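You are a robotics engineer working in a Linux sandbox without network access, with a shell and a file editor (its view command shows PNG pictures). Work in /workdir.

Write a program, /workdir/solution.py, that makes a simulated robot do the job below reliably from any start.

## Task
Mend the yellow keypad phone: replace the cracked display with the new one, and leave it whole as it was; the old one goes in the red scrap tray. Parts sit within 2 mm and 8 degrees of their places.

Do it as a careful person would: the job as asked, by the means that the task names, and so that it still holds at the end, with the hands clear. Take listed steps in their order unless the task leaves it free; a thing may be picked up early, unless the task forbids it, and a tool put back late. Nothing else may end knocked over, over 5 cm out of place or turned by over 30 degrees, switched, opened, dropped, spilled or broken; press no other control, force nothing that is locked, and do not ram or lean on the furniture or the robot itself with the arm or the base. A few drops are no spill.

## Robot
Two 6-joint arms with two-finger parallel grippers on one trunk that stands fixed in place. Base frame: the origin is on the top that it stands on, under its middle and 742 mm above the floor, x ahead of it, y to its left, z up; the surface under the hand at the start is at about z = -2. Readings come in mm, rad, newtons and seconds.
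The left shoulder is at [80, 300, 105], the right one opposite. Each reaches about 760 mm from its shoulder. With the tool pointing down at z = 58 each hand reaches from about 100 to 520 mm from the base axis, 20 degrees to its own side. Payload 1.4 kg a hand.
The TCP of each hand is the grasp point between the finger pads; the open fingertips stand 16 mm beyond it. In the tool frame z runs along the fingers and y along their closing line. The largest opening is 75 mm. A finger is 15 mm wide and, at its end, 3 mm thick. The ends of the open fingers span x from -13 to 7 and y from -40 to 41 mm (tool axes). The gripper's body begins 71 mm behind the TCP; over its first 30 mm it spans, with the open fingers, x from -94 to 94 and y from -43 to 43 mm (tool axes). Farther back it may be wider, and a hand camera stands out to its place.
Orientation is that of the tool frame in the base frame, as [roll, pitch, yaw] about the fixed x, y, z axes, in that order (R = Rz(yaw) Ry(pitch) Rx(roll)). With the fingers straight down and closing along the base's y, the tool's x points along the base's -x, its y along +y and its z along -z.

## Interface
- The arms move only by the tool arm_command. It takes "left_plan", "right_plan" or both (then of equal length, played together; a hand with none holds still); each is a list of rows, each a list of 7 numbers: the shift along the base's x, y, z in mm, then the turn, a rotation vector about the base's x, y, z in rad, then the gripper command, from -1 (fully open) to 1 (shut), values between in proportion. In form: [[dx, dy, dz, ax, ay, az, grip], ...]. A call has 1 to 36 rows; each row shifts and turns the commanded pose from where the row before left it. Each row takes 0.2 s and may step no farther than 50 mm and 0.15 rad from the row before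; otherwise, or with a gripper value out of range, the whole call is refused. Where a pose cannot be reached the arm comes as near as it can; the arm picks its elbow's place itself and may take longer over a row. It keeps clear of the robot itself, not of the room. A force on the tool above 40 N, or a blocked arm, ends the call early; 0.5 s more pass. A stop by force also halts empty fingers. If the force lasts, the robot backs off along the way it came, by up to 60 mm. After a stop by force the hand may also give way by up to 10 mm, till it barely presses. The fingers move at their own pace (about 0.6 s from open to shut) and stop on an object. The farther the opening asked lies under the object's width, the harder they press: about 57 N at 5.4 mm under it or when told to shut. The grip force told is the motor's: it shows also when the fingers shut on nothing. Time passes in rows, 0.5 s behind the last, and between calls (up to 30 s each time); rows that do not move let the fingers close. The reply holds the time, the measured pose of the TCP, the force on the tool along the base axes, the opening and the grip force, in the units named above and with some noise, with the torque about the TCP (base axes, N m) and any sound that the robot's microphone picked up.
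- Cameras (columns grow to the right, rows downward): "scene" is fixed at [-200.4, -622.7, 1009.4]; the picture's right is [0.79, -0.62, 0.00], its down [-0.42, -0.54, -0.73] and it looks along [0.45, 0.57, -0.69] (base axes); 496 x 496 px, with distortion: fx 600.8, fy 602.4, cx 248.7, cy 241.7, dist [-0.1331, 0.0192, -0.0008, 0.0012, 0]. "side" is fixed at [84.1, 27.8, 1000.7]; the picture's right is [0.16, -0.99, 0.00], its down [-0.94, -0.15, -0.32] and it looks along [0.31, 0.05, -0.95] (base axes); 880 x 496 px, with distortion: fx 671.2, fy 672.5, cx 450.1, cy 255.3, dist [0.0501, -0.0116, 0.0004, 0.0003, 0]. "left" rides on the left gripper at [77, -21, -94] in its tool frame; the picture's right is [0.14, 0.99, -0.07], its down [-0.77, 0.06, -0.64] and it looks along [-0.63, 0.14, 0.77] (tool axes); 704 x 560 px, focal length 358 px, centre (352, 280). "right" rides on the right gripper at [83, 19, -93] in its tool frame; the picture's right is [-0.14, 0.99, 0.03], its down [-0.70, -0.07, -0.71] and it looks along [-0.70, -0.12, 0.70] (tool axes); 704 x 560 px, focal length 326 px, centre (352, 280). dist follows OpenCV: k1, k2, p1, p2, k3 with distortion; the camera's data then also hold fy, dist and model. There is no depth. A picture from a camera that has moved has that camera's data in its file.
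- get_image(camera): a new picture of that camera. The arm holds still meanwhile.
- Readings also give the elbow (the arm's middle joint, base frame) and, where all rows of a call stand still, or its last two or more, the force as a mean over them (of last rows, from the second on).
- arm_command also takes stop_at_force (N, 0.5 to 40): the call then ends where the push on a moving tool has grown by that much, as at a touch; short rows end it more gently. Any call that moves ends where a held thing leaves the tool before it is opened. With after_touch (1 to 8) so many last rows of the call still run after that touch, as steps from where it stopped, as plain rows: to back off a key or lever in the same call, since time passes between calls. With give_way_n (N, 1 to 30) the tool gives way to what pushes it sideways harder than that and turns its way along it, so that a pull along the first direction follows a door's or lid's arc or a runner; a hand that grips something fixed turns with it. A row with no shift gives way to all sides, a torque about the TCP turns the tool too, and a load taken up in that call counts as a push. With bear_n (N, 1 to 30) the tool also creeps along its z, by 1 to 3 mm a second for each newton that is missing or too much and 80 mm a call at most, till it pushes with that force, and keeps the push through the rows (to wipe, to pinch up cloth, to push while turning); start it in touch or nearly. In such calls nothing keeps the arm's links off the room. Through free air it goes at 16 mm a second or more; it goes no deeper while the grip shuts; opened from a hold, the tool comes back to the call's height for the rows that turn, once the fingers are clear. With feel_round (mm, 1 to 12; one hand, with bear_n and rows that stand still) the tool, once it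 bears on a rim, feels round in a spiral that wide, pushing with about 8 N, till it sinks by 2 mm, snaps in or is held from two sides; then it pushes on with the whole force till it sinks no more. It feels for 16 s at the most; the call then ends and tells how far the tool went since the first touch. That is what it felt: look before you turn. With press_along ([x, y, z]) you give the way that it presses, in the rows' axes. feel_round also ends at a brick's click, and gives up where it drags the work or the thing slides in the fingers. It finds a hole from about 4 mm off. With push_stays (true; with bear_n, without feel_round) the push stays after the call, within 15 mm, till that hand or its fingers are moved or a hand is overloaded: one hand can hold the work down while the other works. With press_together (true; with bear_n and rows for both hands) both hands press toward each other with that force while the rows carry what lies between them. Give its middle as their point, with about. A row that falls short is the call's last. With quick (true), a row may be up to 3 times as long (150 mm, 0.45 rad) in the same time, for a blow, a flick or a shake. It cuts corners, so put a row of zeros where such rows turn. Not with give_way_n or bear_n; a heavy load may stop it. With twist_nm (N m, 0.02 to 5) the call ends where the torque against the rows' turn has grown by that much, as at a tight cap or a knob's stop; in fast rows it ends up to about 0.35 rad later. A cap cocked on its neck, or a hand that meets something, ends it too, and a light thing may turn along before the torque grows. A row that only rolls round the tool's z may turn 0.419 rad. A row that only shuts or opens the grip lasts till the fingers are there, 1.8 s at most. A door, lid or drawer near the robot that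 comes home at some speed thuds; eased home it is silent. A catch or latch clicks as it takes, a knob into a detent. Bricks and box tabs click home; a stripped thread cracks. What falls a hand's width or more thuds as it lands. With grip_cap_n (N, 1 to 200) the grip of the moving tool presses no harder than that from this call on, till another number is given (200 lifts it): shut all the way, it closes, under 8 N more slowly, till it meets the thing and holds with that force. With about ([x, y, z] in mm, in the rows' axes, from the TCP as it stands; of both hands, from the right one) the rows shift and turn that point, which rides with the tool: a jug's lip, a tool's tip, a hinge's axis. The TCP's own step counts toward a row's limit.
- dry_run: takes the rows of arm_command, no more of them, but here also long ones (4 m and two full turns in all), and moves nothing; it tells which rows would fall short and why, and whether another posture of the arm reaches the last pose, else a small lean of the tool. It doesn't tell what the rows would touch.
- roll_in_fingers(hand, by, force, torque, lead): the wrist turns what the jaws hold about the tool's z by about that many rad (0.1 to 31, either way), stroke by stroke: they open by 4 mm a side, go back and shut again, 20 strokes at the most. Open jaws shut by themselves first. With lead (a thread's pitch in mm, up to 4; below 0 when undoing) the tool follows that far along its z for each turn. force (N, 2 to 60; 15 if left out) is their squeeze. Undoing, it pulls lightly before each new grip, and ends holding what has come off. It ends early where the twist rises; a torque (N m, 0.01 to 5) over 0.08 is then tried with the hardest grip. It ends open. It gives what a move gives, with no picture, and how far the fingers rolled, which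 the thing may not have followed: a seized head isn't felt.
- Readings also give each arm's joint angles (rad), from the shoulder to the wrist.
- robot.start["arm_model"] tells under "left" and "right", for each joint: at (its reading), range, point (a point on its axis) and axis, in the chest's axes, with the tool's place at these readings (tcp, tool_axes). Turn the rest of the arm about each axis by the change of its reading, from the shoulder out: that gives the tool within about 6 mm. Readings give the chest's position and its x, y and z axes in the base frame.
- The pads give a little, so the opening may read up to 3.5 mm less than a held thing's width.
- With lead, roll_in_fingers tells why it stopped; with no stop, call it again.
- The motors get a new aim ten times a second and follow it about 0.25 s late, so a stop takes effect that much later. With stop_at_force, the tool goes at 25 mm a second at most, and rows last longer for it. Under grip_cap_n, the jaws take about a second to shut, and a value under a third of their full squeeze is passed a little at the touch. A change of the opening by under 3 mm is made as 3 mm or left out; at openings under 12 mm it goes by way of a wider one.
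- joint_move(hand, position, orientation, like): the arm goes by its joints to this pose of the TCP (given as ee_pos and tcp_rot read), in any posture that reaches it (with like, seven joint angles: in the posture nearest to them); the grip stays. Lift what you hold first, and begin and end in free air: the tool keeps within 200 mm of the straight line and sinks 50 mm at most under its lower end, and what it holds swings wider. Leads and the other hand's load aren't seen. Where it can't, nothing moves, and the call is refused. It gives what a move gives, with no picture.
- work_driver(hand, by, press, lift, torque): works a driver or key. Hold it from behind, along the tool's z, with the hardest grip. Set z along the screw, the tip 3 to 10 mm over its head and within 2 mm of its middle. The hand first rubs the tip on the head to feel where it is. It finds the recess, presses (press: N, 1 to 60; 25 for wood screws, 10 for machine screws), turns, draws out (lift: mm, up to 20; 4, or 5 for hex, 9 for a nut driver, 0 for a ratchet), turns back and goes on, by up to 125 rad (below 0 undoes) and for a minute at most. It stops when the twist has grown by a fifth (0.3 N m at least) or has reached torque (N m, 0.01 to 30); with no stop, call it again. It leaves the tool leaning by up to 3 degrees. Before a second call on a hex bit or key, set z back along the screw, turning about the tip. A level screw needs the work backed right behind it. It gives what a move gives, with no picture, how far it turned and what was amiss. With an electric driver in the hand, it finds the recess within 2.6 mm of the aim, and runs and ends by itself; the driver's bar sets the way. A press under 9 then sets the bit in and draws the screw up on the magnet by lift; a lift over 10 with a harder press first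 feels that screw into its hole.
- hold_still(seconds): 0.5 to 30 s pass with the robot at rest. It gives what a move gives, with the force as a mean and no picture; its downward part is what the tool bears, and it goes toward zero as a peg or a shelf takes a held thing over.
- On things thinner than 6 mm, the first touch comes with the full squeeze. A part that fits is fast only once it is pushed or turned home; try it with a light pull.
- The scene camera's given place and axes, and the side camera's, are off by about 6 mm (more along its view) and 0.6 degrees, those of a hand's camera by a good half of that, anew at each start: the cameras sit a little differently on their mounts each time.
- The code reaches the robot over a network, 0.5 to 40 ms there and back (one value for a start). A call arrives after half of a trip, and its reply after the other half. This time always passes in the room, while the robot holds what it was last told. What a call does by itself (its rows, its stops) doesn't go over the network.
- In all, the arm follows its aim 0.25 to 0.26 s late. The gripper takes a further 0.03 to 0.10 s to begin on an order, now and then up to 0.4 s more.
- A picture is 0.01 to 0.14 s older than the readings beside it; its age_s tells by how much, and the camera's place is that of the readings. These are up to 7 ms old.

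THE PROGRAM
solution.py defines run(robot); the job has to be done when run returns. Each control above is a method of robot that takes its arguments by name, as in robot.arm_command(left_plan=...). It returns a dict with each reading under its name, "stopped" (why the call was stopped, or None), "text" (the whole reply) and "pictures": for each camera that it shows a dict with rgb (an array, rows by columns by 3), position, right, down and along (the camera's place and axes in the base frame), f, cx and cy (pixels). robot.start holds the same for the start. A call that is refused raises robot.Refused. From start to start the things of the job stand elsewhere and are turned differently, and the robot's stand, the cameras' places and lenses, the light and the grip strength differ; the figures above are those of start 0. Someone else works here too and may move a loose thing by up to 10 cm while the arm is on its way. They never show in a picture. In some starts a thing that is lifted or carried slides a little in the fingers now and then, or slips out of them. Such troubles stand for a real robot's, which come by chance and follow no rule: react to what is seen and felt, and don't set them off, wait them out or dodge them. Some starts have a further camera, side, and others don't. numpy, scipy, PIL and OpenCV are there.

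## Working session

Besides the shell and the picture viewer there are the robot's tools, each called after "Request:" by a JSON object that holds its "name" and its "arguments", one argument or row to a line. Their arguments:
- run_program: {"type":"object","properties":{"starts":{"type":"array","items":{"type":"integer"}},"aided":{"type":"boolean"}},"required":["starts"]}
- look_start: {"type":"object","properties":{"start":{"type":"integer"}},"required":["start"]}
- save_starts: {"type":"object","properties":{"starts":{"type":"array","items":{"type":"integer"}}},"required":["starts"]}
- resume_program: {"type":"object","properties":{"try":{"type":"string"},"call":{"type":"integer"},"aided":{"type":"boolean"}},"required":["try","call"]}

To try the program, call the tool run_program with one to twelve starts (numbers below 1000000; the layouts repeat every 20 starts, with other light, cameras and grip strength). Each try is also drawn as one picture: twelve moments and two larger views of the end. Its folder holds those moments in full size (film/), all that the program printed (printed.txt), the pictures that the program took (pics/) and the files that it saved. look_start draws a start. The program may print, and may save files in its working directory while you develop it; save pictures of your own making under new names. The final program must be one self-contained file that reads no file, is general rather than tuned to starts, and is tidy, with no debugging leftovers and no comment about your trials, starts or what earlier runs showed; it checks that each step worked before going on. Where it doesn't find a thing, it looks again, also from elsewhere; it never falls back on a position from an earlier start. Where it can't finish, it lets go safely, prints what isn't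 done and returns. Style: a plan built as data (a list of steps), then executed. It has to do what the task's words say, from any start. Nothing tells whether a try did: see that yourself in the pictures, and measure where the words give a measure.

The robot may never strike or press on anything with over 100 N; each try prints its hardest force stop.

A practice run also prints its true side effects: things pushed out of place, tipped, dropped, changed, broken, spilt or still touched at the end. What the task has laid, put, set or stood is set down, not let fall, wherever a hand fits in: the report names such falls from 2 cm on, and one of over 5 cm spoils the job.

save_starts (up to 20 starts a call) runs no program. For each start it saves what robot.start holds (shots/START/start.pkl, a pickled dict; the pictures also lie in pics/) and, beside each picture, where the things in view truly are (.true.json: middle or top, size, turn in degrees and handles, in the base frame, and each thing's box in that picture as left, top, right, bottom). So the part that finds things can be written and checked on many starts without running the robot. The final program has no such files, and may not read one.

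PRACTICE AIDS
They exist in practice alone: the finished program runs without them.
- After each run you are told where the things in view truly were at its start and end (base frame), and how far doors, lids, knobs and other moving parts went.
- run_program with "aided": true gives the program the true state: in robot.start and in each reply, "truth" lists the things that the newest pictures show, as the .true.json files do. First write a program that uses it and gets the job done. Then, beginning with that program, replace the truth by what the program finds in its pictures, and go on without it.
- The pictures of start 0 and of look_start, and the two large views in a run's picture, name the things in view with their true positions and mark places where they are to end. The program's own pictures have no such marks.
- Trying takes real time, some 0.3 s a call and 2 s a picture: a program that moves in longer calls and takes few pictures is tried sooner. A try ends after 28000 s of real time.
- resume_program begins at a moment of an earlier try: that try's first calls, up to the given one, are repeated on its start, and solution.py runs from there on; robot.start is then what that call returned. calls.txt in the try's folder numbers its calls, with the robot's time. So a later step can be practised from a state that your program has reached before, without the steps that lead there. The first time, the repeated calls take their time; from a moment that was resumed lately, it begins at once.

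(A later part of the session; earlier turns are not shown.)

```bash
cd /workdir && sed -n 1,450p prog/e_work.py
```

```text
# ---------------------------------------------------------------- seeing

# Places in the jig's frame from where the bench round it is overlooked.
OUTLOOKS = [(10, 130), (-70, 110), (-150, 40), (-150, -130), (-70, -130), (10, -120), (0, -190)]


class Bench:
    """What is known about the things on the bench and the hand's true place among them."""

    def __init__(self, robot):
        self.robot = robot
        self.arm = Arm(robot)
        picture = self.picture()
        camera = pose_from_axes(picture["position"],
                                [picture[axis] for axis in ("right", "down", "along")])
        self.mounting = inv(self.arm.pose) @ camera     # the camera in the hand frame
        self.bias = np.zeros(6)                         # of the arm's readings
        self.parts = {part.name: part for part in phone_parts()}
        self.jig = Thing("jig", JIG, pose=pose())
        self.tray = Thing("scrap tray", TRAY, rests_at=4)
        self.ribs = []
        self.table = None
        self.held = None
        self.hold = None                                # the held part in the hand frame
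        self.latched = True                             # the phone in its jig

    def bias_axes(self, frame):
        """The readings' tilt turns with the arm's base, their roll lies along the fingers."""
        return np.c_[pose(turn=(0, 0, self.arm.bearing(frame)))[:3, :2], frame[:3, 2]]

    def error(self, reading):
        return np.r_[self.bias[:3], self.bias_axes(reading) @ self.bias[3:]]

    @property
    def hand(self):
        return shifted(self.arm.pose, self.error(self.arm.pose))

    def reading(self, hand):
        """What the arm reads when the hand truly has this pose."""
        return shifted(hand, -self.error(shifted(hand, -self.error(hand))))

    def learn_hand(self, hand):
        error = difference(hand, self.arm.pose)
        self.bias = np.r_[error[:3], np.linalg.solve(self.bias_axes(self.arm.pose), error[3:])]

    def rescale(self, factor):
        """Correct the size of the phone, and with it the distance from which it is seen."""
        for thing in [self.jig, *self.parts.values()]:
            thing.scale *= factor
        sight_line = (self.hand @ self.mounting - self.jig.pose)[:3, 3]
        self.learn_hand(pose((factor - 1) * sight_line) @ self.hand)

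    def seat(self, part):
        return self.jig.pose @ pose(np.multiply(part.origin, part.scale))

    def where(self, thing):
        if thing is self.held:
            return self.hand @ self.hold
        return self.seat(thing) if thing.seated else thing.pose

    def is_near_seat(self, part, within):
        return distance(self.where(part), self.seat(part)) < within

    def phone(self):
        return [self.jig] + [part for part in self.parts.values() if part.seated]

    def solids(self, things, moves=False):
        return [solid for thing in things if thing
                for solid in placed(thing.solids, self.where(thing), moves)]

    def screens(self):
        """What travels with the camera and hides a part of its view."""
        return placed(hand_model(self.arm.opening), self.hand) + self.solids([self.held])

    def known(self):
        return [thing for thing in (self.jig, self.tray, *self.parts.values())
                if self.where(thing) is not None]

    def backdrop(self, *without):
        """Everything that may be in a picture, but for some things."""
        others = [thing for thing in self.known() if thing not in without]
        return self.solids(others) + placed(hand_model(self.arm.opening), self.hand)

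    def ground(self, points, *without):
        """Height of the table, or of what is known to stand on it, at some points."""
        heights = np.full(points.shape[:-1], self.jig.pose[2, 3])
        for thing in {*self.known(), *self.ribs} - {*without}:
            frame = self.where(thing)
            local = apply(inv(frame), points)[..., :2]
            for solid in thing.solids:
                low, high = solid.corners.min(axis=0), solid.corners.max(axis=0)
                over = ((low[:2] < local) & (local < high[:2])).all(axis=-1)
                heights[over] = np.maximum(heights[over], frame[2, 3] + high[2])
        return heights

    def picture(self):
        return self.robot.get_image(camera="left")["pictures"]["left"]

    def look(self):
        return View(self.picture(), self.hand @ self.mounting)

    def sights(self, view, things):
        return [(view, self.backdrop(*things) + self.solids(things, moves=True))]

    def sight_jig(self, view, things):
        """Correct the hand's pose by where the jig and what it holds appear."""
        hand, sights = self.hand, self.sights(view, things)
        for reach, needed in ((24, 0.75), (70, 0.55)):
            moved, share = fit(sights, hand, (6, 6, 6, 0.015, 0.015, 0.02), reach)
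            if share > needed:
                self.learn_hand(hand @ inv(moved) @ hand)
                view.camera = self.hand @ self.mounting
                return
        raise Mishap("the jig was not recognised")

    def track(self, view, part):
        """Correct the pose of a held or loose part; tells whether it was seen."""
        guess = self.where(part)
        in_seat = self.is_near_seat(part, 5) and not part.fallen
        for reach, needed in ((16, 0.8), (60, 0.52 if in_seat or part is self.held else 0.62)):
            if part is self.held:
                found, share = fit(self.sights(view, [part]), guess,
                                   (2, 0.4, 1.5, 0.01, 0.05, 0.01), reach)
            else:
                found, share = fit_lying(view, part.solids, self.backdrop(part), guess, reach,
                                         0.1 if in_seat else 8, 0.03 if part.fallen else 0.07)
            if share > needed:
                if part is self.held:
                    self.hold = inv(self.hand) @ found
                part.pose = found
                return True
        return False

    def look_closely(self, part):
        """Take a picture; near the jig, or round a fallen part, correct the hand's pose by it."""
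        view = self.look()
        if distance(self.hand, self.jig.pose) < 65 and not (part and part.fallen):
            self.sight_jig(view, self.phone())
        elif distance(self.hand, self.jig.pose) < 150 and part and part.fallen:
            with suppress(Mishap):
                self.sight_jig(view, self.phone())
        return view

    def see(self, part=None):
        """Bring the hand's pose and that of the part up to date."""
        view = self.look_closely(part)
        if part and not part.seated and not self.track(view, part):
            raise Mishap(f"the {part.name} is not where it was")

    def in_sight(self, view, height):
        """Middle of what a view shows at some height above the table, turned like the jig."""
        camera = view.camera[:3, 3]
        ray = apply(self.hand, (-15, 0, 0)) - camera
        point = camera + ray * (self.jig.pose[2, 3] + height - camera[2]) / ray[2]
        return pose(point, self.jig.pose[:3, :3])

    def recognise(self, view, solids, backdrop, heights, farthest_turn=np.pi):
        """Pose and share of outline found of the best match for the solids anywhere in view."""
        turns, results = np.arange(-farthest_turn, farthest_turn, np.radians(10)), [(None, 0.0)]
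        for height in heights:
            near = self.in_sight(view, height)
            for score, guess in likely_places(view, solids, near, 170, turns, self.screens()):
                for guess in (guess, reversed_ends(guess)) if score > 0.3 else ():
                    found, share = fit_lying(view, solids, backdrop, guess, 40)
                    if (tilt(found) < 0.8 and abs(found[2, 3] - near[2, 3]) < 40
                            and abs(heading(inv(near) @ found)) <= farthest_turn):
                        results.append((found, share))
        return max(results, key=lambda result: result[1])

    def spot(self, view, thing):
        """Search a whole picture for the tray or a loose part; gives a score if it is found."""
        if thing is self.tray:
            turns = np.radians(np.arange(-45, 45, 9))
            places = likely_places(view, thing.solids, self.in_sight(view, thing.rests_at), 170,
                                   turns, self.backdrop(thing), count=1, cell=4)
            score, found = places[0] if places else (0.0, None)
        elif thing.fallen:
            found, score = self.recognise(view, thing.solids, self.backdrop(thing), (2, 14, 30), 2)
        else:
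            found, score = self.recognise(view, thing.solids, self.backdrop(thing), (6,))
        if score < (0.55 if thing is self.tray else 0.68):
            return 0.0
        thing.pose = found
        return score

    def spot_ribs(self, view, near, radius):
        """Scores and poses of the parts mat's ribs round a place."""
        turns = np.radians(np.arange(-30, 31, 3))
        places = likely_places(view, RIB, near, radius, turns, self.backdrop(), count=6, cell=1.2)
        return [place for place in places if place[0] > 0.48]


# ---------------------------------------------------------------- handling

CLOSE = np.array([1.6, 1.6, 2.5, 0.035, 0.035, 0.03])
EXACT = np.array([1.0, 1.0, 1.8, 0.02, 0.02, 0.012])
GENTLE_SQUEEZE = 7.5        # does not flip a thin part that is caught by one edge only
TABLE_MARGIN = (13, 19)     # before and beside a part that is laid on the table


class Handler(Bench):
    """Taking, carrying, pressing and setting down."""

    def phone_top(self):
        height = max(solid.corners[:, 2].max() for solid in self.solids(self.phone()))
        return at_height(self.jig.pose, height)

    def clear_height(self):
        """Height of the hand at which it passes over the phone; loads are carried low."""
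        top = max(self.phone_top()[2, 3], self.jig.pose[2, 3] + 34 * self.jig.scale)
        if not self.held:
            return top + 16
        lowest = min(solid.corners[:, 2].min() for solid in self.solids([self.held]))
        return top + 7 + max(0, self.hand[2, 3] - lowest)

    def is_roomy(self, hand):
        """Whether fingers, wrist and camera keep away from the arm's base and the trunk."""
        camera, wrist = hand @ self.mounting, hand @ pose((0, 0, 190))
        return (hand[0, 3] > 105 and distance(wrist, self.arm.base) > 150
                and distance(camera, self.arm.base) > 105 and distance(camera, pose()) > 60)

    def travel(self, goal):
        self.arm.travel(self.arm.leaned(self.reading(goal)))

    def askew(self, hand):
        """A thin part is carried at an angle to the gaps in which it could get wedged."""
        for angle in (-0.7, -0.5) if self.held and self.held.is_thin else ():
            turn = heading(self.jig.pose) + angle - heading(hand)
            turned = shifted(hand, np.r_[0, 0, 0, 0, 0, turn])
            if self.is_roomy(turned) and self.arm.reaches(self.reading(turned)):
                return turned
        return hand

    def go(self, goal):
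        """Move to a pose, keeping above whatever lies between."""
        way = [self.hand, goal]
        if distance(*way) > 12:
            start, end = (at_height(frame, max(frame[2, 3], self.clear_height())) for frame in way)
            way[1:1] = start, self.askew(start), self.askew(end), end
        for before, frame in zip(way, way[1:]):
            if np.any(np.abs(difference(frame, before)) > CLOSE):
                self.travel(frame)

    def rise(self, height):
        self.arm.ease(self.arm.leaned(raised(self.arm.pose, height)), pace=4)

    def outlook(self, frame):
        """A place near this one from where to look round."""
        radius = distance(frame, self.arm.base)
        outward = np.r_[(frame - self.arm.base)[:2, 3] / radius, 0]
        frame = pose(outward * (np.clip(radius, 195, 370) - radius)) @ frame
        while not self.is_roomy(frame) or frame[0, 3] < 130:
            frame = pose((10, 0, 0)) @ frame
        return at_height(frame, self.clear_height() if self.held else self.jig.pose[2, 3] + 95)

    def search(self, thing):
        """Look for a thing from round its last place, and then all over the bench."""
        frames = [self.jig.pose @ pose((x, y, 0)) for x, y in OUTLOOKS]
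        if thing.pose is not None:
            last = pose(thing.pose[:3, 3], self.jig.pose[:3, :3])
            frames[:0] = [last @ pose((x, y, 0))
                          for x, y in ((-50, 0), (-60, 60), (-60, -60), (-120, 0))]
        for frame in frames:
            self.go(self.outlook(frame))
            if self.spot(self.look(), thing):
                return
        raise Mishap(f"the {thing.name} was not found")

    def approach(self, thing):
        """Come to stand over the tray or a loose part, wherever it has got to."""
        if thing.pose is None:
            self.search(thing)
        for _ in range(4):
            expected = thing.pose
            short = np.clip(distance(expected, self.arm.base) - 420, 0, 40)
            self.go(at_height(levelled(expected) @ pose((-short, 0, 0)), self.clear_height()))
            view = self.look_closely(thing)
            if not (thing is not self.tray and self.track(view, thing) or self.spot(view, thing)):
                self.search(thing)
            elif distance(thing.pose, expected) < 15:
                return
        raise Mishap(f"the {thing.name} does not stay in sight")

    def align(self, goal, part, tolerance):
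        """Bring the hand to goal(), which changes with what is seen; tells whether it got there."""
        for _ in range(6):
            self.arm.settle(self.reading(goal()), 0.8 * tolerance[:3])
            self.see(part)
            if np.all(np.abs(offset(self.hand, goal())) < tolerance):
                return True
        return False

    def feel_down(self, goal, farthest):
        """Go down past a pose until something bears the hand; tells whether it rests there."""
        goal = self.reading(goal)
        for depth in np.arange(3.5, farthest + 1, 3.5):
            self.arm.ease(raised(goal, -depth), swing=(1.1, 1.0), strokes=4, pace=1.6)
            if self.arm.pose[2, 3] > goal[2, 3] - depth + 2.5:
                self.arm.ease(at_height(goal, self.arm.pose[2, 3] - 1), swing=(1.0, 0.8))
                return True
        return False

    def lower(self, goal):
        if not self.feel_down(goal, 17.5):
            raise Mishap("nothing was felt under the hand")

    def pinch(self, part, squeeze):
        """Close on a part; if the fingers miss it, they do not go on far."""
        self.arm.grip(2 * part.extent[1] - (2.6 if squeeze < 10 else 6.8), squeeze)

    def scoop(self, part):
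        """Slide the fingertips slowly up to the edges of a thin part, pressing them down."""
        rest = at_height(self.arm.goal, self.arm.pose[2, 3])
        self.arm.ease(rest, pull=-4, strokes=4)
        self.arm.tug(rest, -12)
        self.pinch(part, GENTLE_SQUEEZE)
        if self.arm.opening > 2 * part.extent[1] + 0.3:
            self.arm.ease(rest, swing=(1.3, 1.0), pull=-3, strokes=6)
        if self.feels(part):
            self.arm.tug(rest, -22)

    def press(self):
        """Push down harder and harder; tells whether a catch was heard to snap."""
        rest = self.arm.goal
        for force in range(8, 33, 4):
            if "snap" in self.arm.sounds:
                break
            self.arm.ease(rest, pull=-force)
        self.arm.ease(at_height(rest, self.arm.pose[2, 3]))
        return "snap" in self.arm.sounds

    def span(self, part):
        """Opening at which the fingers pass a part; round a display they stay over the deck."""
        tight = part.fallen or "display" in part.name and self.is_near_seat(part, 10)
        return 2 * part.extent[1] + (6 if tight else 12)

    def feels(self, part):
        return self.arm.squeeze > 3.5 and -3 < self.arm.opening - 2 * part.extent[1] < 1.3

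    def holds_well(self, part, slack=1.0):
        """Whether the part sits in the fingers so that it can be put into its seat."""
        x, _, z, *turn = offset(inv(self.hold), part.grip)
        return max(abs(x) / 5, abs(z) / part.leeway, norm(turn) / 0.15) < slack

    def finger_room(self, part, shifts):
        """Places along a fallen part, and the room and depth for a fingertip on either side of
        each, if the part were moved by each of the shifts."""
        reach = max(part.extent[0] - 8, 0)
        places = np.r_[part.grip[0, 3], np.linspace(-reach, reach, 11)]
        x, side, gap, toe = np.meshgrid(places, (-1, 1), np.arange(1, 13, 1.5), (-7, 0, 7, 13),
                                        indexing="ij")
        tips = np.stack([x + toe, side * (part.extent[1] + gap), (toe - 7).clip(0)], axis=-1)
        tips = apply(part.pose, tips) + np.reshape(shifts, (-1, 1, 1, 1, 1, 3))
        depths = (tips[..., :1, :, 2] - self.ground(tips, part)).min(axis=-1)
        rooms = 1.5 * np.cumprod(depths > -max(part.handle[2], 1.5), axis=-1).sum(axis=-1)
        return places, rooms, depths[..., :4].min(axis=-1)

    def best_place(self, part):
        """Where to put the hand over a fallen part, and the room for the fingertips there."""
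        places, rooms, depths = self.finger_room(part, np.outer((0, -8, 8), part.pose[:3, 0]))
        best = np.argmax(rooms[0].min(axis=1) + rooms.mean(axis=(0, 2))
                         + part.is_thin * depths[0].min(axis=1).clip(-2, 4)
                         - 0.05 * np.abs(places - places[0]))
        right, left = rooms[0, best]
        return (places[best], np.clip(0.25 * (left - right), -1.2, 1.2)), min(left, right)

    def pushing_place(self, part, direction):
        """Where the shut fingers stand to push a part lengthwise, if they can."""
        length, _, height = part.extent
        place = part.pose @ pose((-direction * (length + height + 9), -20 * part.pose[2, 1], 0))
        step = self.ground(apply(place, slab(-7, 7, 5, 0, 0)), part).max() - place[2, 3]
        return place if -12 < step < 2 and self.is_roomy(levelled(place)) else None

    def best_shift(self, part):
        """A step, not uphill, toward an untried place with room for the fingers, and that room."""
        xs, ys = (0, 8, 16, 24, 32, 48, 64, 80, 100), (0, 3, 6, 10, 16, 24, 36)
        moves = np.array([(x, y, 0) for x in np.union1d(xs, np.negative(xs))
                          for y in np.union1d(ys, np.negative(ys)) if x or y])
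        pushes = [end for end in (-1, 1) if self.pushing_place(part, end) is not None]
        dragged = (moves[:, 1] != 0) | ~np.isin(np.sign(moves[:, 0]), pushes)
        shifts = moves @ levelled(part.pose)[:3, :3].T
        body = apply(part.pose, grid(0, 1, 0.25).reshape(-1, 3) * (part.extent - 2))
        bottom = np.maximum(body[:, 2] + 1, self.ground(body, part))
        way = body + np.multiply.outer((0.25, 0.5, 0.75, 1), shifts)[:, :, None]
        climb = (self.ground(way, part) - bottom).max(axis=(0, 2)).clip(0, 2)
        rooms = self.finger_room(part, shifts)[1]
        room, lengths = rooms.min(axis=2).max(axis=1), norm(shifts, axis=1)
        cost = 6 * climb + 3 * dragged + 0.05 * lengths - room - 0.5 * rooms.mean(axis=(1, 2))
        ends = [pose(shift) @ levelled(part.pose) for shift in shifts]
        cost += [self.strain(end) ** 2 / 600 + 9 * (not self.is_roomy(end)) for end in ends]
        for place, radius in part.tried:
            cost += 3 * (1 - norm(part.pose[:3, 3] + shifts - place, axis=1) / radius).clip(0)
        best = cost.argmin()
        return shifts[best], dragged[best], room[best]

    def make_room(self, part):
        """Push a fallen part away from what hinders the fingers, or drag it under their tips."""
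        for count in range(4):
            shift, dragged, room = self.best_shift(part)
            if self.best_place(part)[1] >= np.clip(room, 4, 9) and (count or part.misses < 2):
                break
            part.tried += ((part.pose[:3, 3] + shift, 5 + 0.7 * norm(shift)),)
            if dragged:
                shift *= min(1, 0.8 * part.extent[0] / norm(shift))
                place, slack = part.pose @ pose((0, 0, part.extent[2])), shift
            else:
                place = self.pushing_place(part, np.sign(shift @ part.pose[:3, 0]))
                slack = shift * 6 / norm(shift)
            self.touch(levelled(place), 16 if dragged else 4)
            self.arm.ease(pose(shift + slack) @ raised(self.arm.goal, -6), strokes=4)
            part.pose = pose(shift) @ part.pose
            self.recover()
            self.arm.grip(self.span(part))
            self.approach(part)
        part.tried += ((part.pose[:3, 3], 40),)

    def grip_for(self, part):
        """The hand's pose in the part's frame, and whether it can be taken up exactly.

        Where it cannot, or need not be, the fingers simply go as deep as they get.
        """
        def leaned(grip, frame, bend):
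            above = self.reading(raised(frame @ grip, 14))
            return grip @ inv(above) @ self.arm.leaned(above, bend)

        fine = leaned(part.grip, self.seat(part), LEAST_BEND)
        if part.fallen:
            fine[:2, 3] = self.best_place(part)[0]
        steady = not part.fallen and not self.is_near_seat(part, 30)
        grip = leaned(fine, self.where(part), STEADY_BEND if steady else LEAST_BEND)
        if tilt(grip) > tilt(fine) + 0.07:
            return at_height(grip, -2.5), False
        if part.name == "cracked display" or (
                part.fallen and (part.is_thin or tilt(part.pose) > 0.1 or part.misses > 1)):
            return at_height(grip, -1.6), False
        return grip, True

    def take(self, part):
        """Get a part into the fingers and clear of what it lay on."""
        if self.held is not part:
            self.grasp(part)
            self.lift(part)
        if self.may_be_caught(part, within=30):
            self.require_parted(part)
        self.see(part)

    def may_be_caught(self, part, within=5):
        return part.pull and not part.load and self.is_near_seat(part, within)

    def grasp(self, part):
```

```bash
cd /workdir && sed -n 451,900p prog/e_work.py
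```

```text
        self.arm.grip(self.span(part))
        if not part.seated:
            self.approach(part)
            part.fallen |= tilt(part.pose) > 0.17
            part.fallen &= not self.is_near_seat(part, 4)
        if part.fallen:
            self.make_room(part)
        part.misses += 1
        grip, exact = self.grip_for(part)
        if abs(self.arm.width - self.span(part)) > 3:
            self.arm.grip(self.span(part))
        clearance = part.extent[2] - grip[2, 3] + (7 if exact else 9)
        self.go(raised(self.where(part) @ grip, clearance + 5))
        tolerance = CLOSE * (self.span(part) - 2 * part.extent[1]) / 6
        if not self.align(lambda: self.where(part) @ raised(grip, clearance), part, tolerance):
            raise Mishap(f"the hand does not come to rest over the {part.name}")
        self.close_on(part, grip, exact)
        if not self.feels(part):
            part.pose, part.seated = self.where(part), False
            raise Mishap(f"the fingers missed the {part.name}")
        self.see(part)
        self.hold, self.held = inv(self.hand) @ self.where(part), part
        part.seated = part.fallen = False

    def close_on(self, part, grip, exact):
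        """Bring the fingers down beside a part and close them."""
        if exact:
            tolerance = np.r_[1.5, 1.5, 0.55 * part.leeway, CLOSE[3:]]
            if not self.align(lambda: self.where(part) @ grip, part, tolerance):
                raise Mishap(f"the fingers do not come to rest beside the {part.name}")
        elif part.fallen:
            self.feel_down(part.pose @ grip, 3.5)
            self.see(part)
            height = offset(self.hand, part.pose)[2]
            if height > part.extent[2]:
                raise Mishap(f"something keeps the fingers from the {part.name}")
            if part.is_thin:
                return self.scoop(part) if height > -3 else self.pinch(part, GENTLE_SQUEEZE)
        else:
            self.arm.ease(self.reading(self.where(part) @ grip), swing=(1.1, 0.9), strokes=4)
        self.pinch(part, part.squeeze)

    def unsnap(self, part):
        """Pull a little harder each time, so that only the weakest catch opens.

        The fingers creep under load; once they have crept off, the pull grows faster.
        """
        start, self.arm.sounds = self.arm.pose, ""
        for share in np.geomspace(0.13, 1, 28 if part.misses < 2 else 14):
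            self.arm.tug(start, share * part.pull, share * part.prying)
            if "pop" in self.arm.sounds or self.arm.pose[2, 3] > start[2, 3] + 5:
                self.latched &= self.arm.sounds.count("pop") < 2
                return
        raise Mishap(f"the {part.name} does not come off")

    def lift(self, part):
        start = self.arm.pose
        if self.may_be_caught(part):
            self.unsnap(part)
        self.arm.goal = self.arm.pose
        height = max(start[2, 3] + part.entry + 5, self.arm.pose[2, 3] - 10)
        self.arm.ease(self.arm.leaned(at_height(start, height)), pace=3)
        if not self.feels(part):
            raise Mishap(f"the {part.name} slipped")
        part.misses, part.tried = 0, ()

    def require_parted(self, part):
        """Check that the rest of the phone has stayed in the jig under the lifted part."""
        if part.name == "cover":
            self.travel(self.seat(part) @ pose((25, 0, part.entry + 6)) @ inv(self.hold))
        rest, spread = self.phone()[1:], (1, 1, 2, 0.01, 0.02, 0.01)
        for _ in range(4):
            view = self.look()
            self.sight_jig(view, [self.jig])
            self.track(view, part)
            stayed = fit(self.sights(view, rest), self.seat(part), spread)[1]
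            if stayed > 0.6:
                return
            self.attach(part, rest)
            if fit(self.sights(view, [part]), self.where(part), spread)[1] > max(0.7, stayed + 0.5):
                self.latched = False
                raise Mishap("the phone has come out of the jig")
            self.attach(part, [])
            self.rise(3)

    def attach(self, part, load):
        """Note which parts hang on this one; those that no longer do are in their seats."""
        for piece in (*part.load, *load):
            piece.pose, piece.seated = None, piece not in load
        part.load = tuple(load)

    def release(self):
        part = self.held
        part.pose, self.held = self.where(part), None
        self.arm.grip(self.span(part))
        self.rise(part.extent[2] - offset(self.hand, part.pose)[2] + 7)

    def set_down(self, spot):
        """Lower the held part onto a spot, let go, and see that it lies there."""
        part, goal = self.held, spot @ inv(self.hold)
        above = self.reading(raised(goal, 14))
        goal = goal @ inv(above) @ self.arm.leaned(above)
        self.go(raised(goal, 18))
        self.arm.settle(self.reading(raised(goal, 12)))
        self.lower(goal)
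        self.release()
        self.see(part)

    def strain(self, spot):
        """How far a spot lies outside the range in which the arm works best."""
        radius = distance(spot, self.arm.base)
        return max(radius - 340, 220 - radius, 0)

    def effort(self, part, spot):
        """How little a spot suits a part: far off, awkward for the arm, or over several ribs."""
        ribs = sum(np.all(np.abs((inv(spot) @ rib.pose)[:2, 3]) < part.extent[:2] + 20)
                   for rib in self.ribs)
        return distance(spot, self.jig.pose) + 2 * self.strain(spot) + 90 * ribs ** 2

    def usable(self, hand):
        """Whether the hand can work at a place without the elbow swinging out to the wall."""
        above = self.reading(raised(hand, 25))
        return (self.is_roomy(hand) and self.arm.reaches(above)
                and self.arm.elbow(above)[1] < self.arm.base[1, 3] + 55)

    def board_rib(self):
        """The rib kept for the board, which is hard to take off the table again."""
        ribs = [rib for rib in self.ribs if self.usable(rib.pose)]
        if not ribs:
            raise Mishap("no rib of the parts mat was found in reach")
        return min(ribs, key=lambda rib: self.effort(self.parts["board"], rib.pose))

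    def free_place(self, part):
        """A rib (or None for the bare table) and the spot on it where the held part can lie.

        The mat and the way to it are kept free as long as there is room elsewhere.
        """
        kept = self.board_rib()
        if part.name == "board":
            return kept, kept.pose
        taken = [(inv(other.pose), other.extent[:2]) for other in self.known()
                 if other is not part and not other.seated]
        taken.append((inv(kept.pose), self.parts["board"].extent[:2]))
        mat = [(inv(rib.pose), MAT_ROUND_RIB) for rib in self.ribs]
        places = [(0, rib, rib.pose @ pose((x, 0, 0))) for rib in self.ribs for x in part.rib_places]
        places += [(80 if y < -10 else 0, None, self.jig.pose @ pose((x, y, 0)))
                   for x in range(-210, 31, 10) for y in range(-130, 181, 10)]
        free = []
        for detour, rib, spot in places:
            room = part.extent[:2] + ((6, 12) if rib else TABLE_MARGIN)
            if (all(np.any(np.abs((into @ spot)[:2, 3]) > room + extent)
                    for into, extent in (taken if rib else taken + mat))
                    and (rib or self.table.is_bare(spot, *room))):
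                free.append((detour + self.effort(part, spot), rib, spot))
        for _, rib, spot in sorted(free, key=lambda place: place[0]):
            if self.usable(spot @ inv(self.hold)):
                return rib, spot
        raise Mishap(f"there is no room for the {part.name}")

    def put_aside(self, part):
        """Lay the held part on a free place, after a look that the place is still there."""
        for _ in range(5):
            rib, spot = self.free_place(part)
            beside = self.askew(spot @ inv(self.hold)) @ pose((-15, 55 if rib else 0, 0))
            self.go(at_height(beside, self.clear_height()))
            view = self.look()
            self.track(view, part)
            if rib:
                for _, seen in self.spot_ribs(view, rib.pose, 25)[:1]:
                    seen = seen @ pose((offset(rib.pose, seen)[0], 0, 0))   # its ends may be hidden
                    spot, rib.pose = seen @ inv(rib.pose) @ spot, seen
                return self.set_down(spot)
            self.table.update(view, self.backdrop())
            if self.table.is_bare(spot, *part.extent[:2] + TABLE_MARGIN):
                return self.set_down(spot)
        raise Mishap(f"no place stays free for the {part.name}")

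    def look_round(self, wanted=()):
        """Map the bare table and the mat's ribs, and keep the best sighting of wanted things."""
        ribs, best = [], {thing: (0.0, thing.pose) for thing in wanted}
        for x, y in OUTLOOKS:
            self.go(self.outlook(self.jig.pose @ pose((x, y, 0))))
            view = self.look()
            self.table.update(view, self.backdrop())
            ribs += self.spot_ribs(view, self.in_sight(view, 11), 130)
            for thing in wanted:
                if best[thing][0] < 0.9 and (score := self.spot(view, thing)) > best[thing][0]:
                    best[thing] = score, thing.pose
                thing.pose = best[thing][1]
        self.ribs = []
        for _, frame in sorted(ribs, key=lambda rib: -rib[0]):
            along, across, turn = np.abs([offset(other, frame)[[0, 1, 5]] for _, other in ribs]).T
            in_row = (across < 9) & (abs(along - 80) < 20) | (along < 20) & (abs(across - 64) < 9)
            if np.any(in_row & (turn < 0.07)) and all(
                    distance(frame, self.where(thing)) > 50 for thing in self.ribs + self.known()):
                self.ribs.append(Thing("rib", RIB_ON_MAT, pose=frame))

    def hover(self, part, lean=pose()):
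        """Hold a part just above its seat; one that sits askew is laid down and taken anew."""
        def goal():
            return raised(self.seat(part) @ lean @ inv(self.hold), part.entry)

        for _ in range(4):
            self.take(part)
            if part.load or self.holds_well(part):
                self.go(raised(goal(), 6))
                self.see(part)
                if not self.align(goal, part, EXACT):
                    raise Mishap(f"the {part.name} does not come to rest over its seat")
                if part.load or self.holds_well(part, slack=1.3):
                    self.arm.sounds = ""
                    return
            self.put_aside(part)
        raise Mishap(f"the {part.name} does not sit well in the fingers")

    def coax(self, part, sideways, height, aside=pose()):
        """Slide the held part, which rests on the phone, until it is seen down in its seat."""
        for _ in range(6):
            self.see(part)
            miss = difference(self.seat(part) @ aside, self.where(part))
            if norm(miss[:2]) < sideways and -miss[2] < height:
                return
            self.arm.ease(shifted(self.arm.goal, miss * (1, 1, 0, 0, 0, 1)), (1.1, 0.8), 4)
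        self.see(part)

    def put_in(self, part, sideways, height, aside=pose()):
        self.hover(part, aside)
        self.lower(self.seat(part) @ aside @ inv(self.hold))
        self.coax(part, sideways, height, aside)

    def require_fit(self, part, sideways, height, angle):
        """Check that the part, as last seen, is no farther than this from its seat."""
        error = offset(self.where(part), self.seat(part))
        if norm(error[:2]) > sideways or error[2] > height or norm(error[3:]) > angle:
            raise Mishap(f"the {part.name} is not in its seat")

    def require_seated(self, part, sideways, angle):
        """Look at a part that was let go in its seat; if it stands proud, it appears shifted."""
        part.pose = at_height(part.pose, self.seat(part)[2, 3])
        self.see(part)
        self.require_fit(part, sideways, 1, angle)
        part.seated = True

    def touch(self, top, width=16):
        """Rest the fingertips on the top of something."""
        self.arm.grip(width)
        self.go(raised(top, 18))
        self.align(lambda: raised(top, 12), None, CLOSE)
        self.lower(top)

    def secure_phone(self):
        """If the phone has come out of the jig's catch, put it back and press it home."""
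        for part in self.parts.values():
            if part.load:
                self.put_in(part, 0.6, 5.0)
                self.release()
                self.require_seated(part, 3.5, 0.08)
                self.attach(part, [])
        if not self.latched and not self.held:
            self.touch(self.phone_top())
            self.arm.sounds = ""
            if self.press():
                self.arm.sounds = ""
                self.press()
            self.rise(16)
            self.latched = True

    def recover(self):
        """Take stock after a mishap and get clear of whatever the hand touches."""
        self.arm.goal = self.arm.pose
        self.arm.ease(self.arm.pose)
        part = self.held
        if part and not self.feels(part):
            part.pose, part.fallen, self.held = self.where(part), True, None
        if not self.held and self.arm.opening > 20:
            self.arm.grip(max(self.arm.width, self.arm.opening + 8))
        self.rise(np.clip(self.clear_height() - self.hand[2, 3], 0, 16))


# ---------------------------------------------------------------- the job

class Job(Handler):
    """The steps of PLAN.  Each one checks its result and can be begun again after a mishap."""

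    def calibrate(self, _):
        """Find the camera's place on the hand from the fingers' outlines at several openings."""
        self.travel(self.arm.base @ pose((200, -95, 45)))
        sights = []
        for width in (15, 35, 55, FULL_OPENING):
            self.arm.grip(width)
            fingers = placed(hand_model(self.arm.opening), pose(), moves=True)
            sights.append((View(self.picture(), self.mounting), fingers))
        moved, share = fit(sights, self.mounting, (3, 3, 5, 0.002, 0.002, 0.002), 40)
        if share < 0.45:
            raise Mishap("the fingers were not recognised")
        self.mounting = self.mounting @ inv(moved) @ self.mounting

    def find_phone(self):
        solids = placed(self.solids(self.phone()), inv(self.jig.pose))
        for x, y in ((200, -95), (260, -160), (150, -160), (200, 20), (290, -60), (200, -250)):
            self.travel(self.arm.base @ pose((x, y, 45)))
            found, share = self.recognise(self.look(), solids, self.screens(), (0,))
            if share > 0.7:
                self.jig.pose = levelled(found)
                self.learn_hand(self.jig.pose @ inv(found) @ self.hand)
                return
        raise Mishap("the phone was not found")

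    def measure(self, _):
        """Find the phone; get its heading from the arm's moves and its size from a touch."""
        self.find_phone()
        seen, read = [], []
        for x, y in ((-40, 0), (-10, 35), (25, 0), (-10, -35)):
            self.travel(self.jig.pose @ pose((x, y, 72)))
            self.see()
            seen.append(offset(self.hand, self.jig.pose)[:2] @ (1, 1j))
            read.append(self.arm.pose[:2, 3] @ (1, 1j))
        stretch = np.polyfit(seen, read, 1)[0]
        if not 0.8 < abs(stretch) * self.jig.scale < 1.25:
            raise Mishap("what was taken for the phone has the wrong size")
        self.rescale(abs(stretch))
        hand, axes = inv(self.jig.pose) @ self.hand, pose(turn=(0, 0, np.angle(stretch)))
        self.jig.pose = pose((self.arm.pose - axes @ hand)[:3, 3]) @ axes
        self.learn_hand(self.jig.pose @ hand)

        top = self.phone_top()
        self.touch(top)
        self.see()
        camera_height = (self.hand @ self.mounting - top)[2, 3]
        tips = apply(self.hand, slab(-5.6, 5.6, 9, 0, 0))[:, 2].min() - top[2, 3]
        self.rescale(1 - tips / camera_height)
        self.rise(16)
        self.arm.grip(FULL_OPENING)
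        self.table = TableMap(self.jig.pose[:3, 3])

    def survey(self, _):
        wanted = [self.tray, self.parts["new display"]]
        self.look_round(wanted)
        for thing in wanted:
            if thing.pose is None:
                self.search(thing)
        self.board_rib()

    def park(self, part):
        self.secure_phone()
        self.take(part)
        self.put_aside(part)

    def in_tray(self, part):
        """Whether a loose part lies with all its corners within the tray's rim."""
        if part.seated or part is self.held:
            return False
        corners = apply(inv(self.tray.pose) @ part.pose, part.solids[0].corners)
        return np.abs(corners[:, :2]).max() < 49 and corners[:, 2].max() < 14

    def scrap(self, part):
        if not (part.seated or part is self.held):
            self.approach(part)
        if not self.in_tray(part):
            self.take(part)
            self.approach(self.tray)
            self.set_down(self.tray.pose)
        self.approach(self.tray)
        self.see(part)
        if not self.in_tray(part):
            raise Mishap(f"the {part.name} is not in the tray")

    def lay_in(self, part):
        """Put a display into its shallow pocket: one corner first, which finds the pocket's own."""
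        corner = part.extent * (-1, 1, 0)

        def tipped(x, y, z, share):
            turn = share * np.radians([-2.5, -3, 0])
            return pose(corner + (x, y, z), turn) @ pose(-corner)

        self.hover(part, tipped(2.5, -2.5, 0, 1))
        sink = -0.6 - 1.2 * self.arm.give()[1]
        for frame, swing in ((tipped(2.5, -2.5, sink, 1), 1.0), (tipped(-6, 8, sink, 1), 1.0),
                             (tipped(-6, 8, sink, 0), 1.0), (tipped(0, 0, sink, 0), 0.7)):
            self.arm.ease(self.reading(self.seat(part) @ frame @ inv(self.hold)),
                          swing=(1.0, swing), strokes=4, pace=1.6)
        self.coax(part, 0.55, 1.5)
        self.release()
        self.require_seated(part, 1.0, 0.04)

    def mount(self, part):
        """Lower the board onto its pins, or the battery into its cradle."""
        self.put_in(part, 0.55, 1.0)
        self.require_fit(part, 1.0, 1.0, 0.1)
        self.release()
        self.require_seated(part, 1.0, 0.04)

    def snap_on(self, part):
        """Press a part into its catch; those at the ends keep a little away from the cradle."""
        self.put_in(part, 0.9, 2.7, aside=pose((0.012 * part.origin[0], 0, 0)))
        self.require_fit(part, 1.6, 2.7, 0.1)
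        snapped = self.press()
        self.release()
        if not snapped:
            self.touch(raised(self.seat(part), part.extent[2]))
            snapped = self.press()
            self.rise(12)
            self.arm.grip(self.span(part))
        if not snapped:
            raise Mishap(f"the {part.name} does not snap in")
        self.require_seated(part, 2.0, 0.1)

    def withdraw(self):
        """Put down what is still held and take the hand away from the work."""
        if self.held:
            try:
                self.put_aside(self.held)
            except Mishap:
                self.recover()
        if self.held:
            self.lower(raised(self.hand, -12))
            self.release()
        self.go(self.outlook(self.hand @ pose((-40, 0, 0))))


def attempt(job, title, action):
    """Do one step, beginning again after each mishap; tells whether it got done."""
    for count in range(ATTEMPTS):
        try:
            if count:
                job.recover()
            action()
            return True
        except (Mishap, job.robot.Refused) as mishap:
            print(f"{title}: {mishap}")
    return False


def run(robot):
    job = Job(robot)
    steps = list(PLAN)
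    while steps:
        verb, name = steps[0]
        if not attempt(job, f"{verb} {name}", lambda: getattr(job, verb)(job.parts.get(name))):
            break
        steps.pop(0)
    attempt(job, "withdraw", job.withdraw)
    if steps:
        print("Not done:", ", ".join(" ".join(step) for step in steps))
    else:
        print("The phone is mended and the cracked display lies in the tray.")
```

```bash
cd /workdir && cat prog/z_debug.py tmp/base.py sm.sh lg.sh dr.sh tmp/cr.py; ls; ls exp* 2>/dev/null | head -30
```

```text
# ================================================================ development only
import pickle as _pickle, traceback as _tb, time as _time
np.set_printoptions(precision=2, suppress=True, linewidth=200)
class _Logged:
    def __init__(s, robot):
        s._r = robot; s.start = robot.start; s.Refused = robot.Refused; s.log = [('start', {}, s._slim(robot.start))]; s.n = 0; s.t = 0; s.truth = {}
    def _slim(s, r):
        return {k: (v if k != 'pictures' else {c: {a: b for a, b in q.items() if a != 'rgb'} for c, q in v.items()}) for k, v in r.items()}
    def __getattr__(s, n):
        f = getattr(s._r, n)
        def g(**k):
            r = f(**k); s.log.append((n, k, s._slim(r))); s.n += 1; s.t = r.get('time', s.t)
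            if r.get('heard') or r.get('stopped'): _say('   HEARD', r.get('heard'), r.get('stopped'), r.get('left_contact_force'))
            return r
        return g
    def note(s, **k): s.log.append(('note', k, {}))
_L = []; _S = {}
def _say(*a): _L.append('%3d %4.0f ' % (_S['robot'].n, _S['robot'].t) + ' '.join(str(x) for x in a))
def _deg(d): return np.r_[d[:3], np.degrees(d[3:])]
def _wrap(owner, name, after=None, before=None):
    f = owner[name] if isinstance(owner, dict) else getattr(owner, name)
    def g(*a, **k):
        if before: before(*a, **k)
        r = f(*a, **k)
        if after: after(r, *a, **k)
        return r
    if isinstance(owner, dict): owner[name] = g
    else: setattr(owner, name, g)
def _state(j):
    return dict(bias=j.bias.copy(), mounting=j.mounting, read=j.arm.pose, opening=j.arm.opening, held=j.held and j.held.name, hold=j.hold,
                things={t.name: (t.pose, t.seated, t.fallen, t.scale) for t in [j.jig, j.tray, *j.parts.values()]}, ribs=[r.pose for r in j.ribs])
def _nm(a): return [getattr(x, 'name', '') for x in a if hasattr(x, 'name')]
_wrap(globals(), 'fit', after=lambda r, *a, **k: _S.setdefault('q', []).append(round(r[1], 2)))
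_wrap(Bench, 'look', after=lambda r, j: (j.robot.note(tag='look', n=j.robot.n, **_state(j)), _S.pop('q', 0)))
def _saw(r, j, part=None):
    x = ''
    if part is not None and part is j.held: x = 'hold %s' % _deg(offset(inv(j.hold), np.eye(4)))
    elif part is not None: x = 'hand-part %s' % _deg(offset(j.hand, j.where(part)))
    else: x = 'hand %s bias %s' % (_deg(offset(j.hand, j.jig.pose)), _deg(j.bias))
    if part is not None and not part.seated and distance(j.where(part), j.seat(part)) < 15: x += ' seat %s' % _deg(offset(j.where(part), j.seat(part)))
    _say('    see', _S.pop('q', ''), x)
_wrap(Bench, 'see', after=_saw)
_wrap(Bench, 'rescale', after=lambda r, j, f: _say('  scale', round(j.jig.scale, 4)))
_wrap(Bench, 'spot', after=lambda r, j, v, t: _say('  spot', t.name, round(r, 2), sorted(_S.pop('q', [0]))[-1], _deg(offset(t.pose, j.jig.pose)) if r else ''))
_wrap(Bench, 'spot_ribs', after=lambda r, *a: _say('  ribs', [(round(s, 2), *np.round(f[:2, 3]).tolist(), round(np.degrees(heading(f)))) for s, f in r]))
_wrap(Bench, 'track', after=lambda r, j, v, t: r or _say('  LOST', t.name, _S.get('q')))
_wrap(Arm, 'settle', after=lambda r, a, g, *x: _say('      settle', _deg(difference(a.pose, g)), 'sag', a.sag * 1000))
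_wrap(Arm, 'travel', after=lambda r, a, g, **k: _say('      travel', np.round(g[:3, 3]), round(np.degrees(tilt(g))), _deg(difference(a.pose, g))))
_wrap(Arm, 'grip', after=lambda r, a, w, *x: _say('      grip', round(w, 1), a.opening))
_wrap(Handler, 'grip_for', after=lambda r, j, p: p.fallen and _say('  grip_for', r[0][:3, 3], r[1]))
_wrap(Handler, 'best_shift', after=lambda r, j, p: _say('  drag from', np.round(_deg(offset(p.pose, j.jig.pose))), j.best_place(p)[1], 'by', np.round(r[0] @ j.jig.pose[:3, :2]), 'PD'[int(r[1])], r[2]))
_wrap(Handler, "touch", before=lambda j, t, *a: _say('  touch', np.round(offset(t, j.jig.pose)[:3])))
_wrap(Handler, 'lower', after=lambda r, j, g: _say('    lowered', _deg(offset(j.hand, g))))
_wrap(Handler, 'free_place', after=lambda r, j, p: _say('  place', 'rib' if r[0] else 'table', np.round(offset(r[1], j.jig.pose)[:2])))
_wrap(Handler, 'require_fit', before=lambda j, p, *a: _say('  misfit', p.name, 'held' if j.held else 'free', _deg(offset(j.where(p), j.seat(p)))))
_wrap(Handler, 'unsnap', before=lambda j, p: _S.update(n0=j.robot.n), after=lambda r, j, p: _say('  unsnap', p.name, j.robot.n - _S['n0'], j.robot.log[-2][2].get('left_contact_force'), j.robot.log[-2][2].get('left_wrist_torque'), j.arm.sounds))
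_wrap(Handler, 'require_parted', after=lambda r, j, p: _say('  parted', _S.pop('q', '')))
_wrap(Job, 'survey', after=lambda r, j, _: j.robot.note(tag='map', bare=j.table.bare.copy()))
for _n in 'grasp lift release set_down hover press recover search approach scoop'.split(): _wrap(Handler, _n, before=lambda j, *a, _n=_n, **k: _say(' ', _n, *_nm(a)))
for _n in {v for v, _ in PLAN}: _wrap(Job, _n, before=lambda j, *a, _n=_n: _say('==', _n, *_nm(a)))
_wrap(Mishap, '__init__', before=lambda e, m: 'out of reach' in m or _say('!! MISHAP', m, _S.get('q', '')))
_run = run
def run(robot):
    _S['robot'] = robot = _Logged(robot)
    try: _run(robot)
    except Exception: _say(_tb.format_exc()); print(_tb.format_exc()[-600:])
    finally:
        _pickle.dump(robot.log, open('log.pkl', 'wb')); open('debug.txt', 'w').write('\n'.join(_L) + '\n')
from dev import *
import time
exec(''.join(open(f).read() for f in sorted(glob.glob('/workdir/prog/[a-e]_*.py'))))
np.set_printoptions(precision=2,suppress=True,linewidth=200)
dg=lambda d:np.r_[d[:3],np.degrees(d[3:])]
class R_:
    def get_image(s,camera): return dict(pictures=dict(left=s.pic))
MM=pickle.load(open('/workdir/tmp/mounts2.pkl','rb'))[1]; JJ=pickle.load(open('/workdir/tmp/jig3.pkl','rb'))
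def job23(st):
    S=shots(23,st); T={o['tag']:o for o in S}; rb=R_(); rb.start=S[0]['start']; rb.pic=S[0]['pic']; j=Job(rb)
    def at(tag): rb.pic=T[tag]['pic']; j.arm.read(T[tag]['r']); return j.look()
    j.mounting=inv(MM[st]@HAND_IN_TOOL)
    j.jig.pose=JJ[st][1]
    for x in [j.jig,*j.parts.values()]: x.scale=JJ[st][2]
    j.sight_jig(at('near'))
    return j,at,start_of(st)[1]
def replay(run,st):
    """returns job, at(n) -> view with the state of the look at call n, list of ns"""
    L=load(run,st); rb=R_(); rb.start=L[0][2]; looks={}; r=L[0][2]
    for i,(n,k,x) in enumerate(L):
        if 'left_ee_pos' in x: r=x
        if n=='note' and k['tag']=='look': looks[k['n']]=(k,L[i-1][2]['pictures']['left'],r)
    rb.pic=[x[2]['pictures']['left'] for x in L[1:] if x[0]=='get_image'][0]; j=Job(rb); j.log=L
    def at(n):
        k,p,r=looks[n]; p=dict(p); p['rgb']=rgb(p); rb.pic=p; j.arm.read(r); j.bias=k['bias'].copy(); j.mounting=k['mounting']; j.hold=k['hold']
        for t in [j.jig,j.tray,*j.parts.values()]: t.pose,t.seated,t.fallen,t.scale=k['things'].get(t.name) or (k['things']['phone'] if t.name=='jig' else (None,True,False,j.jig.scale))
        j.held=j.parts.get(k['held']); j.ribs=[Thing("rib",RIB_ON_MAT,pose=q) for q in k['ribs']]
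        v=j.look(); v.rgb=p['rgb']; return v
    return j,at,sorted(looks)
def overlay(v,scene,s=2,pad=20,gamma=.7,box=None):
    line=outline(v,scene); off,q=edges_nearby(line,4); good=((abs(off)<1)&(q>.3)).any(1); uv=line.pixels
    x0,y0,x1,y1=box or (max(0,int(uv[:,0].min())-pad),max(0,int(uv[:,1].min())-pad),min(v.size[0],int(uv[:,0].max())+pad),min(v.size[1],int(uv[:,1].max())+pad))
    c=cv2.resize(v.rgb[y0:y1,x0:x1,::-1],None,fx=s,fy=s,interpolation=cv2.INTER_CUBIC); c=(255*(c/255.)**gamma).astype(np.uint8)
    for p,g in zip(uv,good): cv2.circle(c,tuple(np.round(((p-(x0,y0)+.5)*s-.5)*16).astype(int)),18,(0,255,0) if g else (0,0,255),-1,cv2.LINE_AA,4)
    return c
def plan(v,F,k,z,xr,yr,s=7,gamma=.6):
    """rectified view of plane z (nominal jig coords) of frame F (jig-like origin); x up, y left"""
    xs=np.arange(xr[1],xr[0],-1/s); ys=np.arange(yr[1],yr[0],-1/s); Y,X=np.meshgrid(ys,xs)
    u=v.project(apply(F,np.dstack([X,Y,0*X+z])*k))[0].astype(np.float32)
    im=cv2.remap(v.rgb[:,:,::-1].copy(),u,None,cv2.INTER_CUBIC); im=(255*(im/255.)**gamma).astype(np.uint8)
    for x in range(int(np.ceil(xr[0]/10))*10,int(xr[1]),10):
        cv2.putText(im,str(x),(0,int((xr[1]-x)*s)+4),0,.4,(0,0,255))
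        for y in range(int(np.ceil(yr[0]/10))*10,int(yr[1]),10): cv2.drawMarker(im,(int((yr[1]-y)*s),int((xr[1]-x)*s)),(0,0,255),cv2.MARKER_CROSS,5)
    return im
#!/bin/sh
# sm.sh run: mishaps of all starts of a run
for d in runs/$(printf %03d $1)_start*; do echo "-- $d $(grep scale $d/debug.txt | tail -1 | awk '{print $4}')"; grep "MISHAP\|Error\| search\| drag" $d/debug.txt | sed -e 's/  */ /g' -e 's/\[ /[/g' -e 's/ \]/]/g' -e 's/(stopped in row.*hand): //' -e 's/; the commanded.*//' -e 's/!! MISHAP//' | cut -c1-120 | head -${2:-14}; done
#!/bin/sh
# lg.sh run start from to [pattern to drop]
f=$(ls -d runs/$(printf %03d $1)_start$2)/debug.txt
awk -v a=$3 -v b=$4 '$1>=a && $1<=b' $f | grep -v "${5:-XXXX}" | sed -e 's/  */ /g' -e 's/\[ /[/g' -e 's/ \]/]/g' | cut -c1-190
#!/bin/sh
# dr.sh run start: pick-ups of fallen parts
./lg.sh $1 $2 ${3:-0} ${4:-9999} | grep "== \|drag\|grip_for\|MISHAP\|touch\|Error\|spot\|DROP " | sed -e 's/(stopped in row.*hand): //' -e 's/; the commanded.*//' -e 's/!! MISHAP//' -e 's/\. / /g' -e 's/\.\]/]/g' | awk '/==/{printf "\n%s %s %s %s:",$1,$4,$5,$6; next}{$1="";$2=""; printf "%s;",$0}' | sed -e 's/  */ /g' -e 's/drag from//g' -e 's/ -1.6\] False/]/g' -e 's/spot [a-z ]* \([0-9.]*\) [0-9.]* \[[^]]*\]/spot \1/g' -e 's/spot [a-z ]* 0.0 /no /g' -e 's/the arm stopped //g' | cut -c1-${5:-330}; echo
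import glob,re,sys
for d in sorted(glob.glob('runs/%s_start*'%sys.argv[1])):
    L=[l.split() for l in open(d+'/debug.txt')]; R=open(d+'/debug.txt').read().split('\n'); out=[]
    for i,w in enumerate(L):
        if w[2:4]==['lift',sys.argv[2]] and i+1<len(L) and int(L[i+1][0])-int(w[0])>3:
            hp=re.findall(r'-?[\d.]+',R[i-1].split('hand-part')[1])[:6]
            out.append('x%s z%s r%s p%s n%d %s'%(hp[0],hp[2],hp[3],hp[4],int(L[i+1][0])-int(w[0]),'SLIP' if 'left the tool' in R[i+1] else 'slip2' if any('left the tool' in x for x in R[i+2:i+4]) else 'ok'))
    print(d[5:],' | '.join(out))
ba.py
build.sh
dev.py
dl.sh
dr.sh
ed.py
exp
exp.sh
fake.py
lg.sh
mont.py
pics
plot.py
prog
prog_v1
prog_v2
prog_v3
prog_v4
prog_v5
pv.py
res.py
runs
shots
sm.sh
solution.py
src
start0
tmp
exp.sh

exp:
common.py
e1.py
e10.py
e11.py
e12.py
e13.py
e14.py
e15.py
e2.py
e3.py
e4.py
e5.py
e6.py
e7.py
e8.py
e9.py
```

```bash
cd /workdir && for r in 070 061 055; do python tmp/cr.py $r cradle; done | sed -e 's/x[-0-9.]* //g' | cut -c1-330
```

```text
070_start41 
070_start45 z0.84 r0.09 p-0.06 n14 SLIP | z0.94 r-1.21 p-0.7 n6 SLIP | z1.1 r0.28 p-0.03 n5 SLIP
070_start58 z0.63 r-0.06 p0.04 n16 ok
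070_start59 
070_start60 z0.69 r0.13 p0.15 n16 ok
070_start74 z0.82 r-0.03 p0.19 n15 ok
061_start45 z0.48 r0.02 p-0.16 n12 ok
061_start52 z0.59 r0.21 p0.31 n4 ok
061_start53 z0.51 r0.16 p-0.04 n16 ok
061_start56 z0.69 r-0.2 p0. n18 ok
061_start58 z1.11 r0.15 p-0.09 n7 ok
061_start59 z0.77 r-0.19 p0.01 n13 ok
061_start60 z0.75 r-0.12 p-0.08 n19 SLIP | z0.76 r0.22 p0.42 n17 SLIP | z0.52 r0.29 p-0.19 n17 SLIP | z1.09 r-0.04 p-0.12 n7 ok
061_start68 z1.01 r-0.04 p0.01 n13 ok
061_start69 z0.63 r-0.05 p-0.02 n17 ok
061_start70 z1.12 r0.06 p-0.1 n9 ok
061_start74 z1.11 r-0.18 p-0.17 n18 SLIP | z0.98 r0.43 p0.06 n14 ok
061_start75 z0.75 r0.32 p-0.12 n11 ok
055_start40 z0.67 r0.1 p0.14 n12 ok
055_start41 z0.51 r0.09 p-0.04 n14 ok
055_start42 z0.71 r0.12 p0.05 n11 ok
055_start43 z0.64 r-0.23 p-0.15 n15 ok
055_start44 z0.7 r0.1 p0. n12 ok
055_start47 z0.82 r-0.31 p-0.1 n16 ok
055_start48 z0.61 r0.03 p0.01 n13 ok
055_start49 z0.76 r-0.07 p0. n15 ok
055_start54 z1.03 r0.28 p-0.19 n17 SLIP | z0.61 r-0.02 p0.06 n16 SLIP | z0.79 r0.25 p-0.18 n12 ok
055_start55 z0.85 r-0.23 p0.11 n14 ok
055_start57 z0.62 r0.22 p-0.12 n12 ok | z1.17 r0.04 p0.08 n15 ok
055_start66 z0.7 r0.07 p-0.03 n16 ok
```

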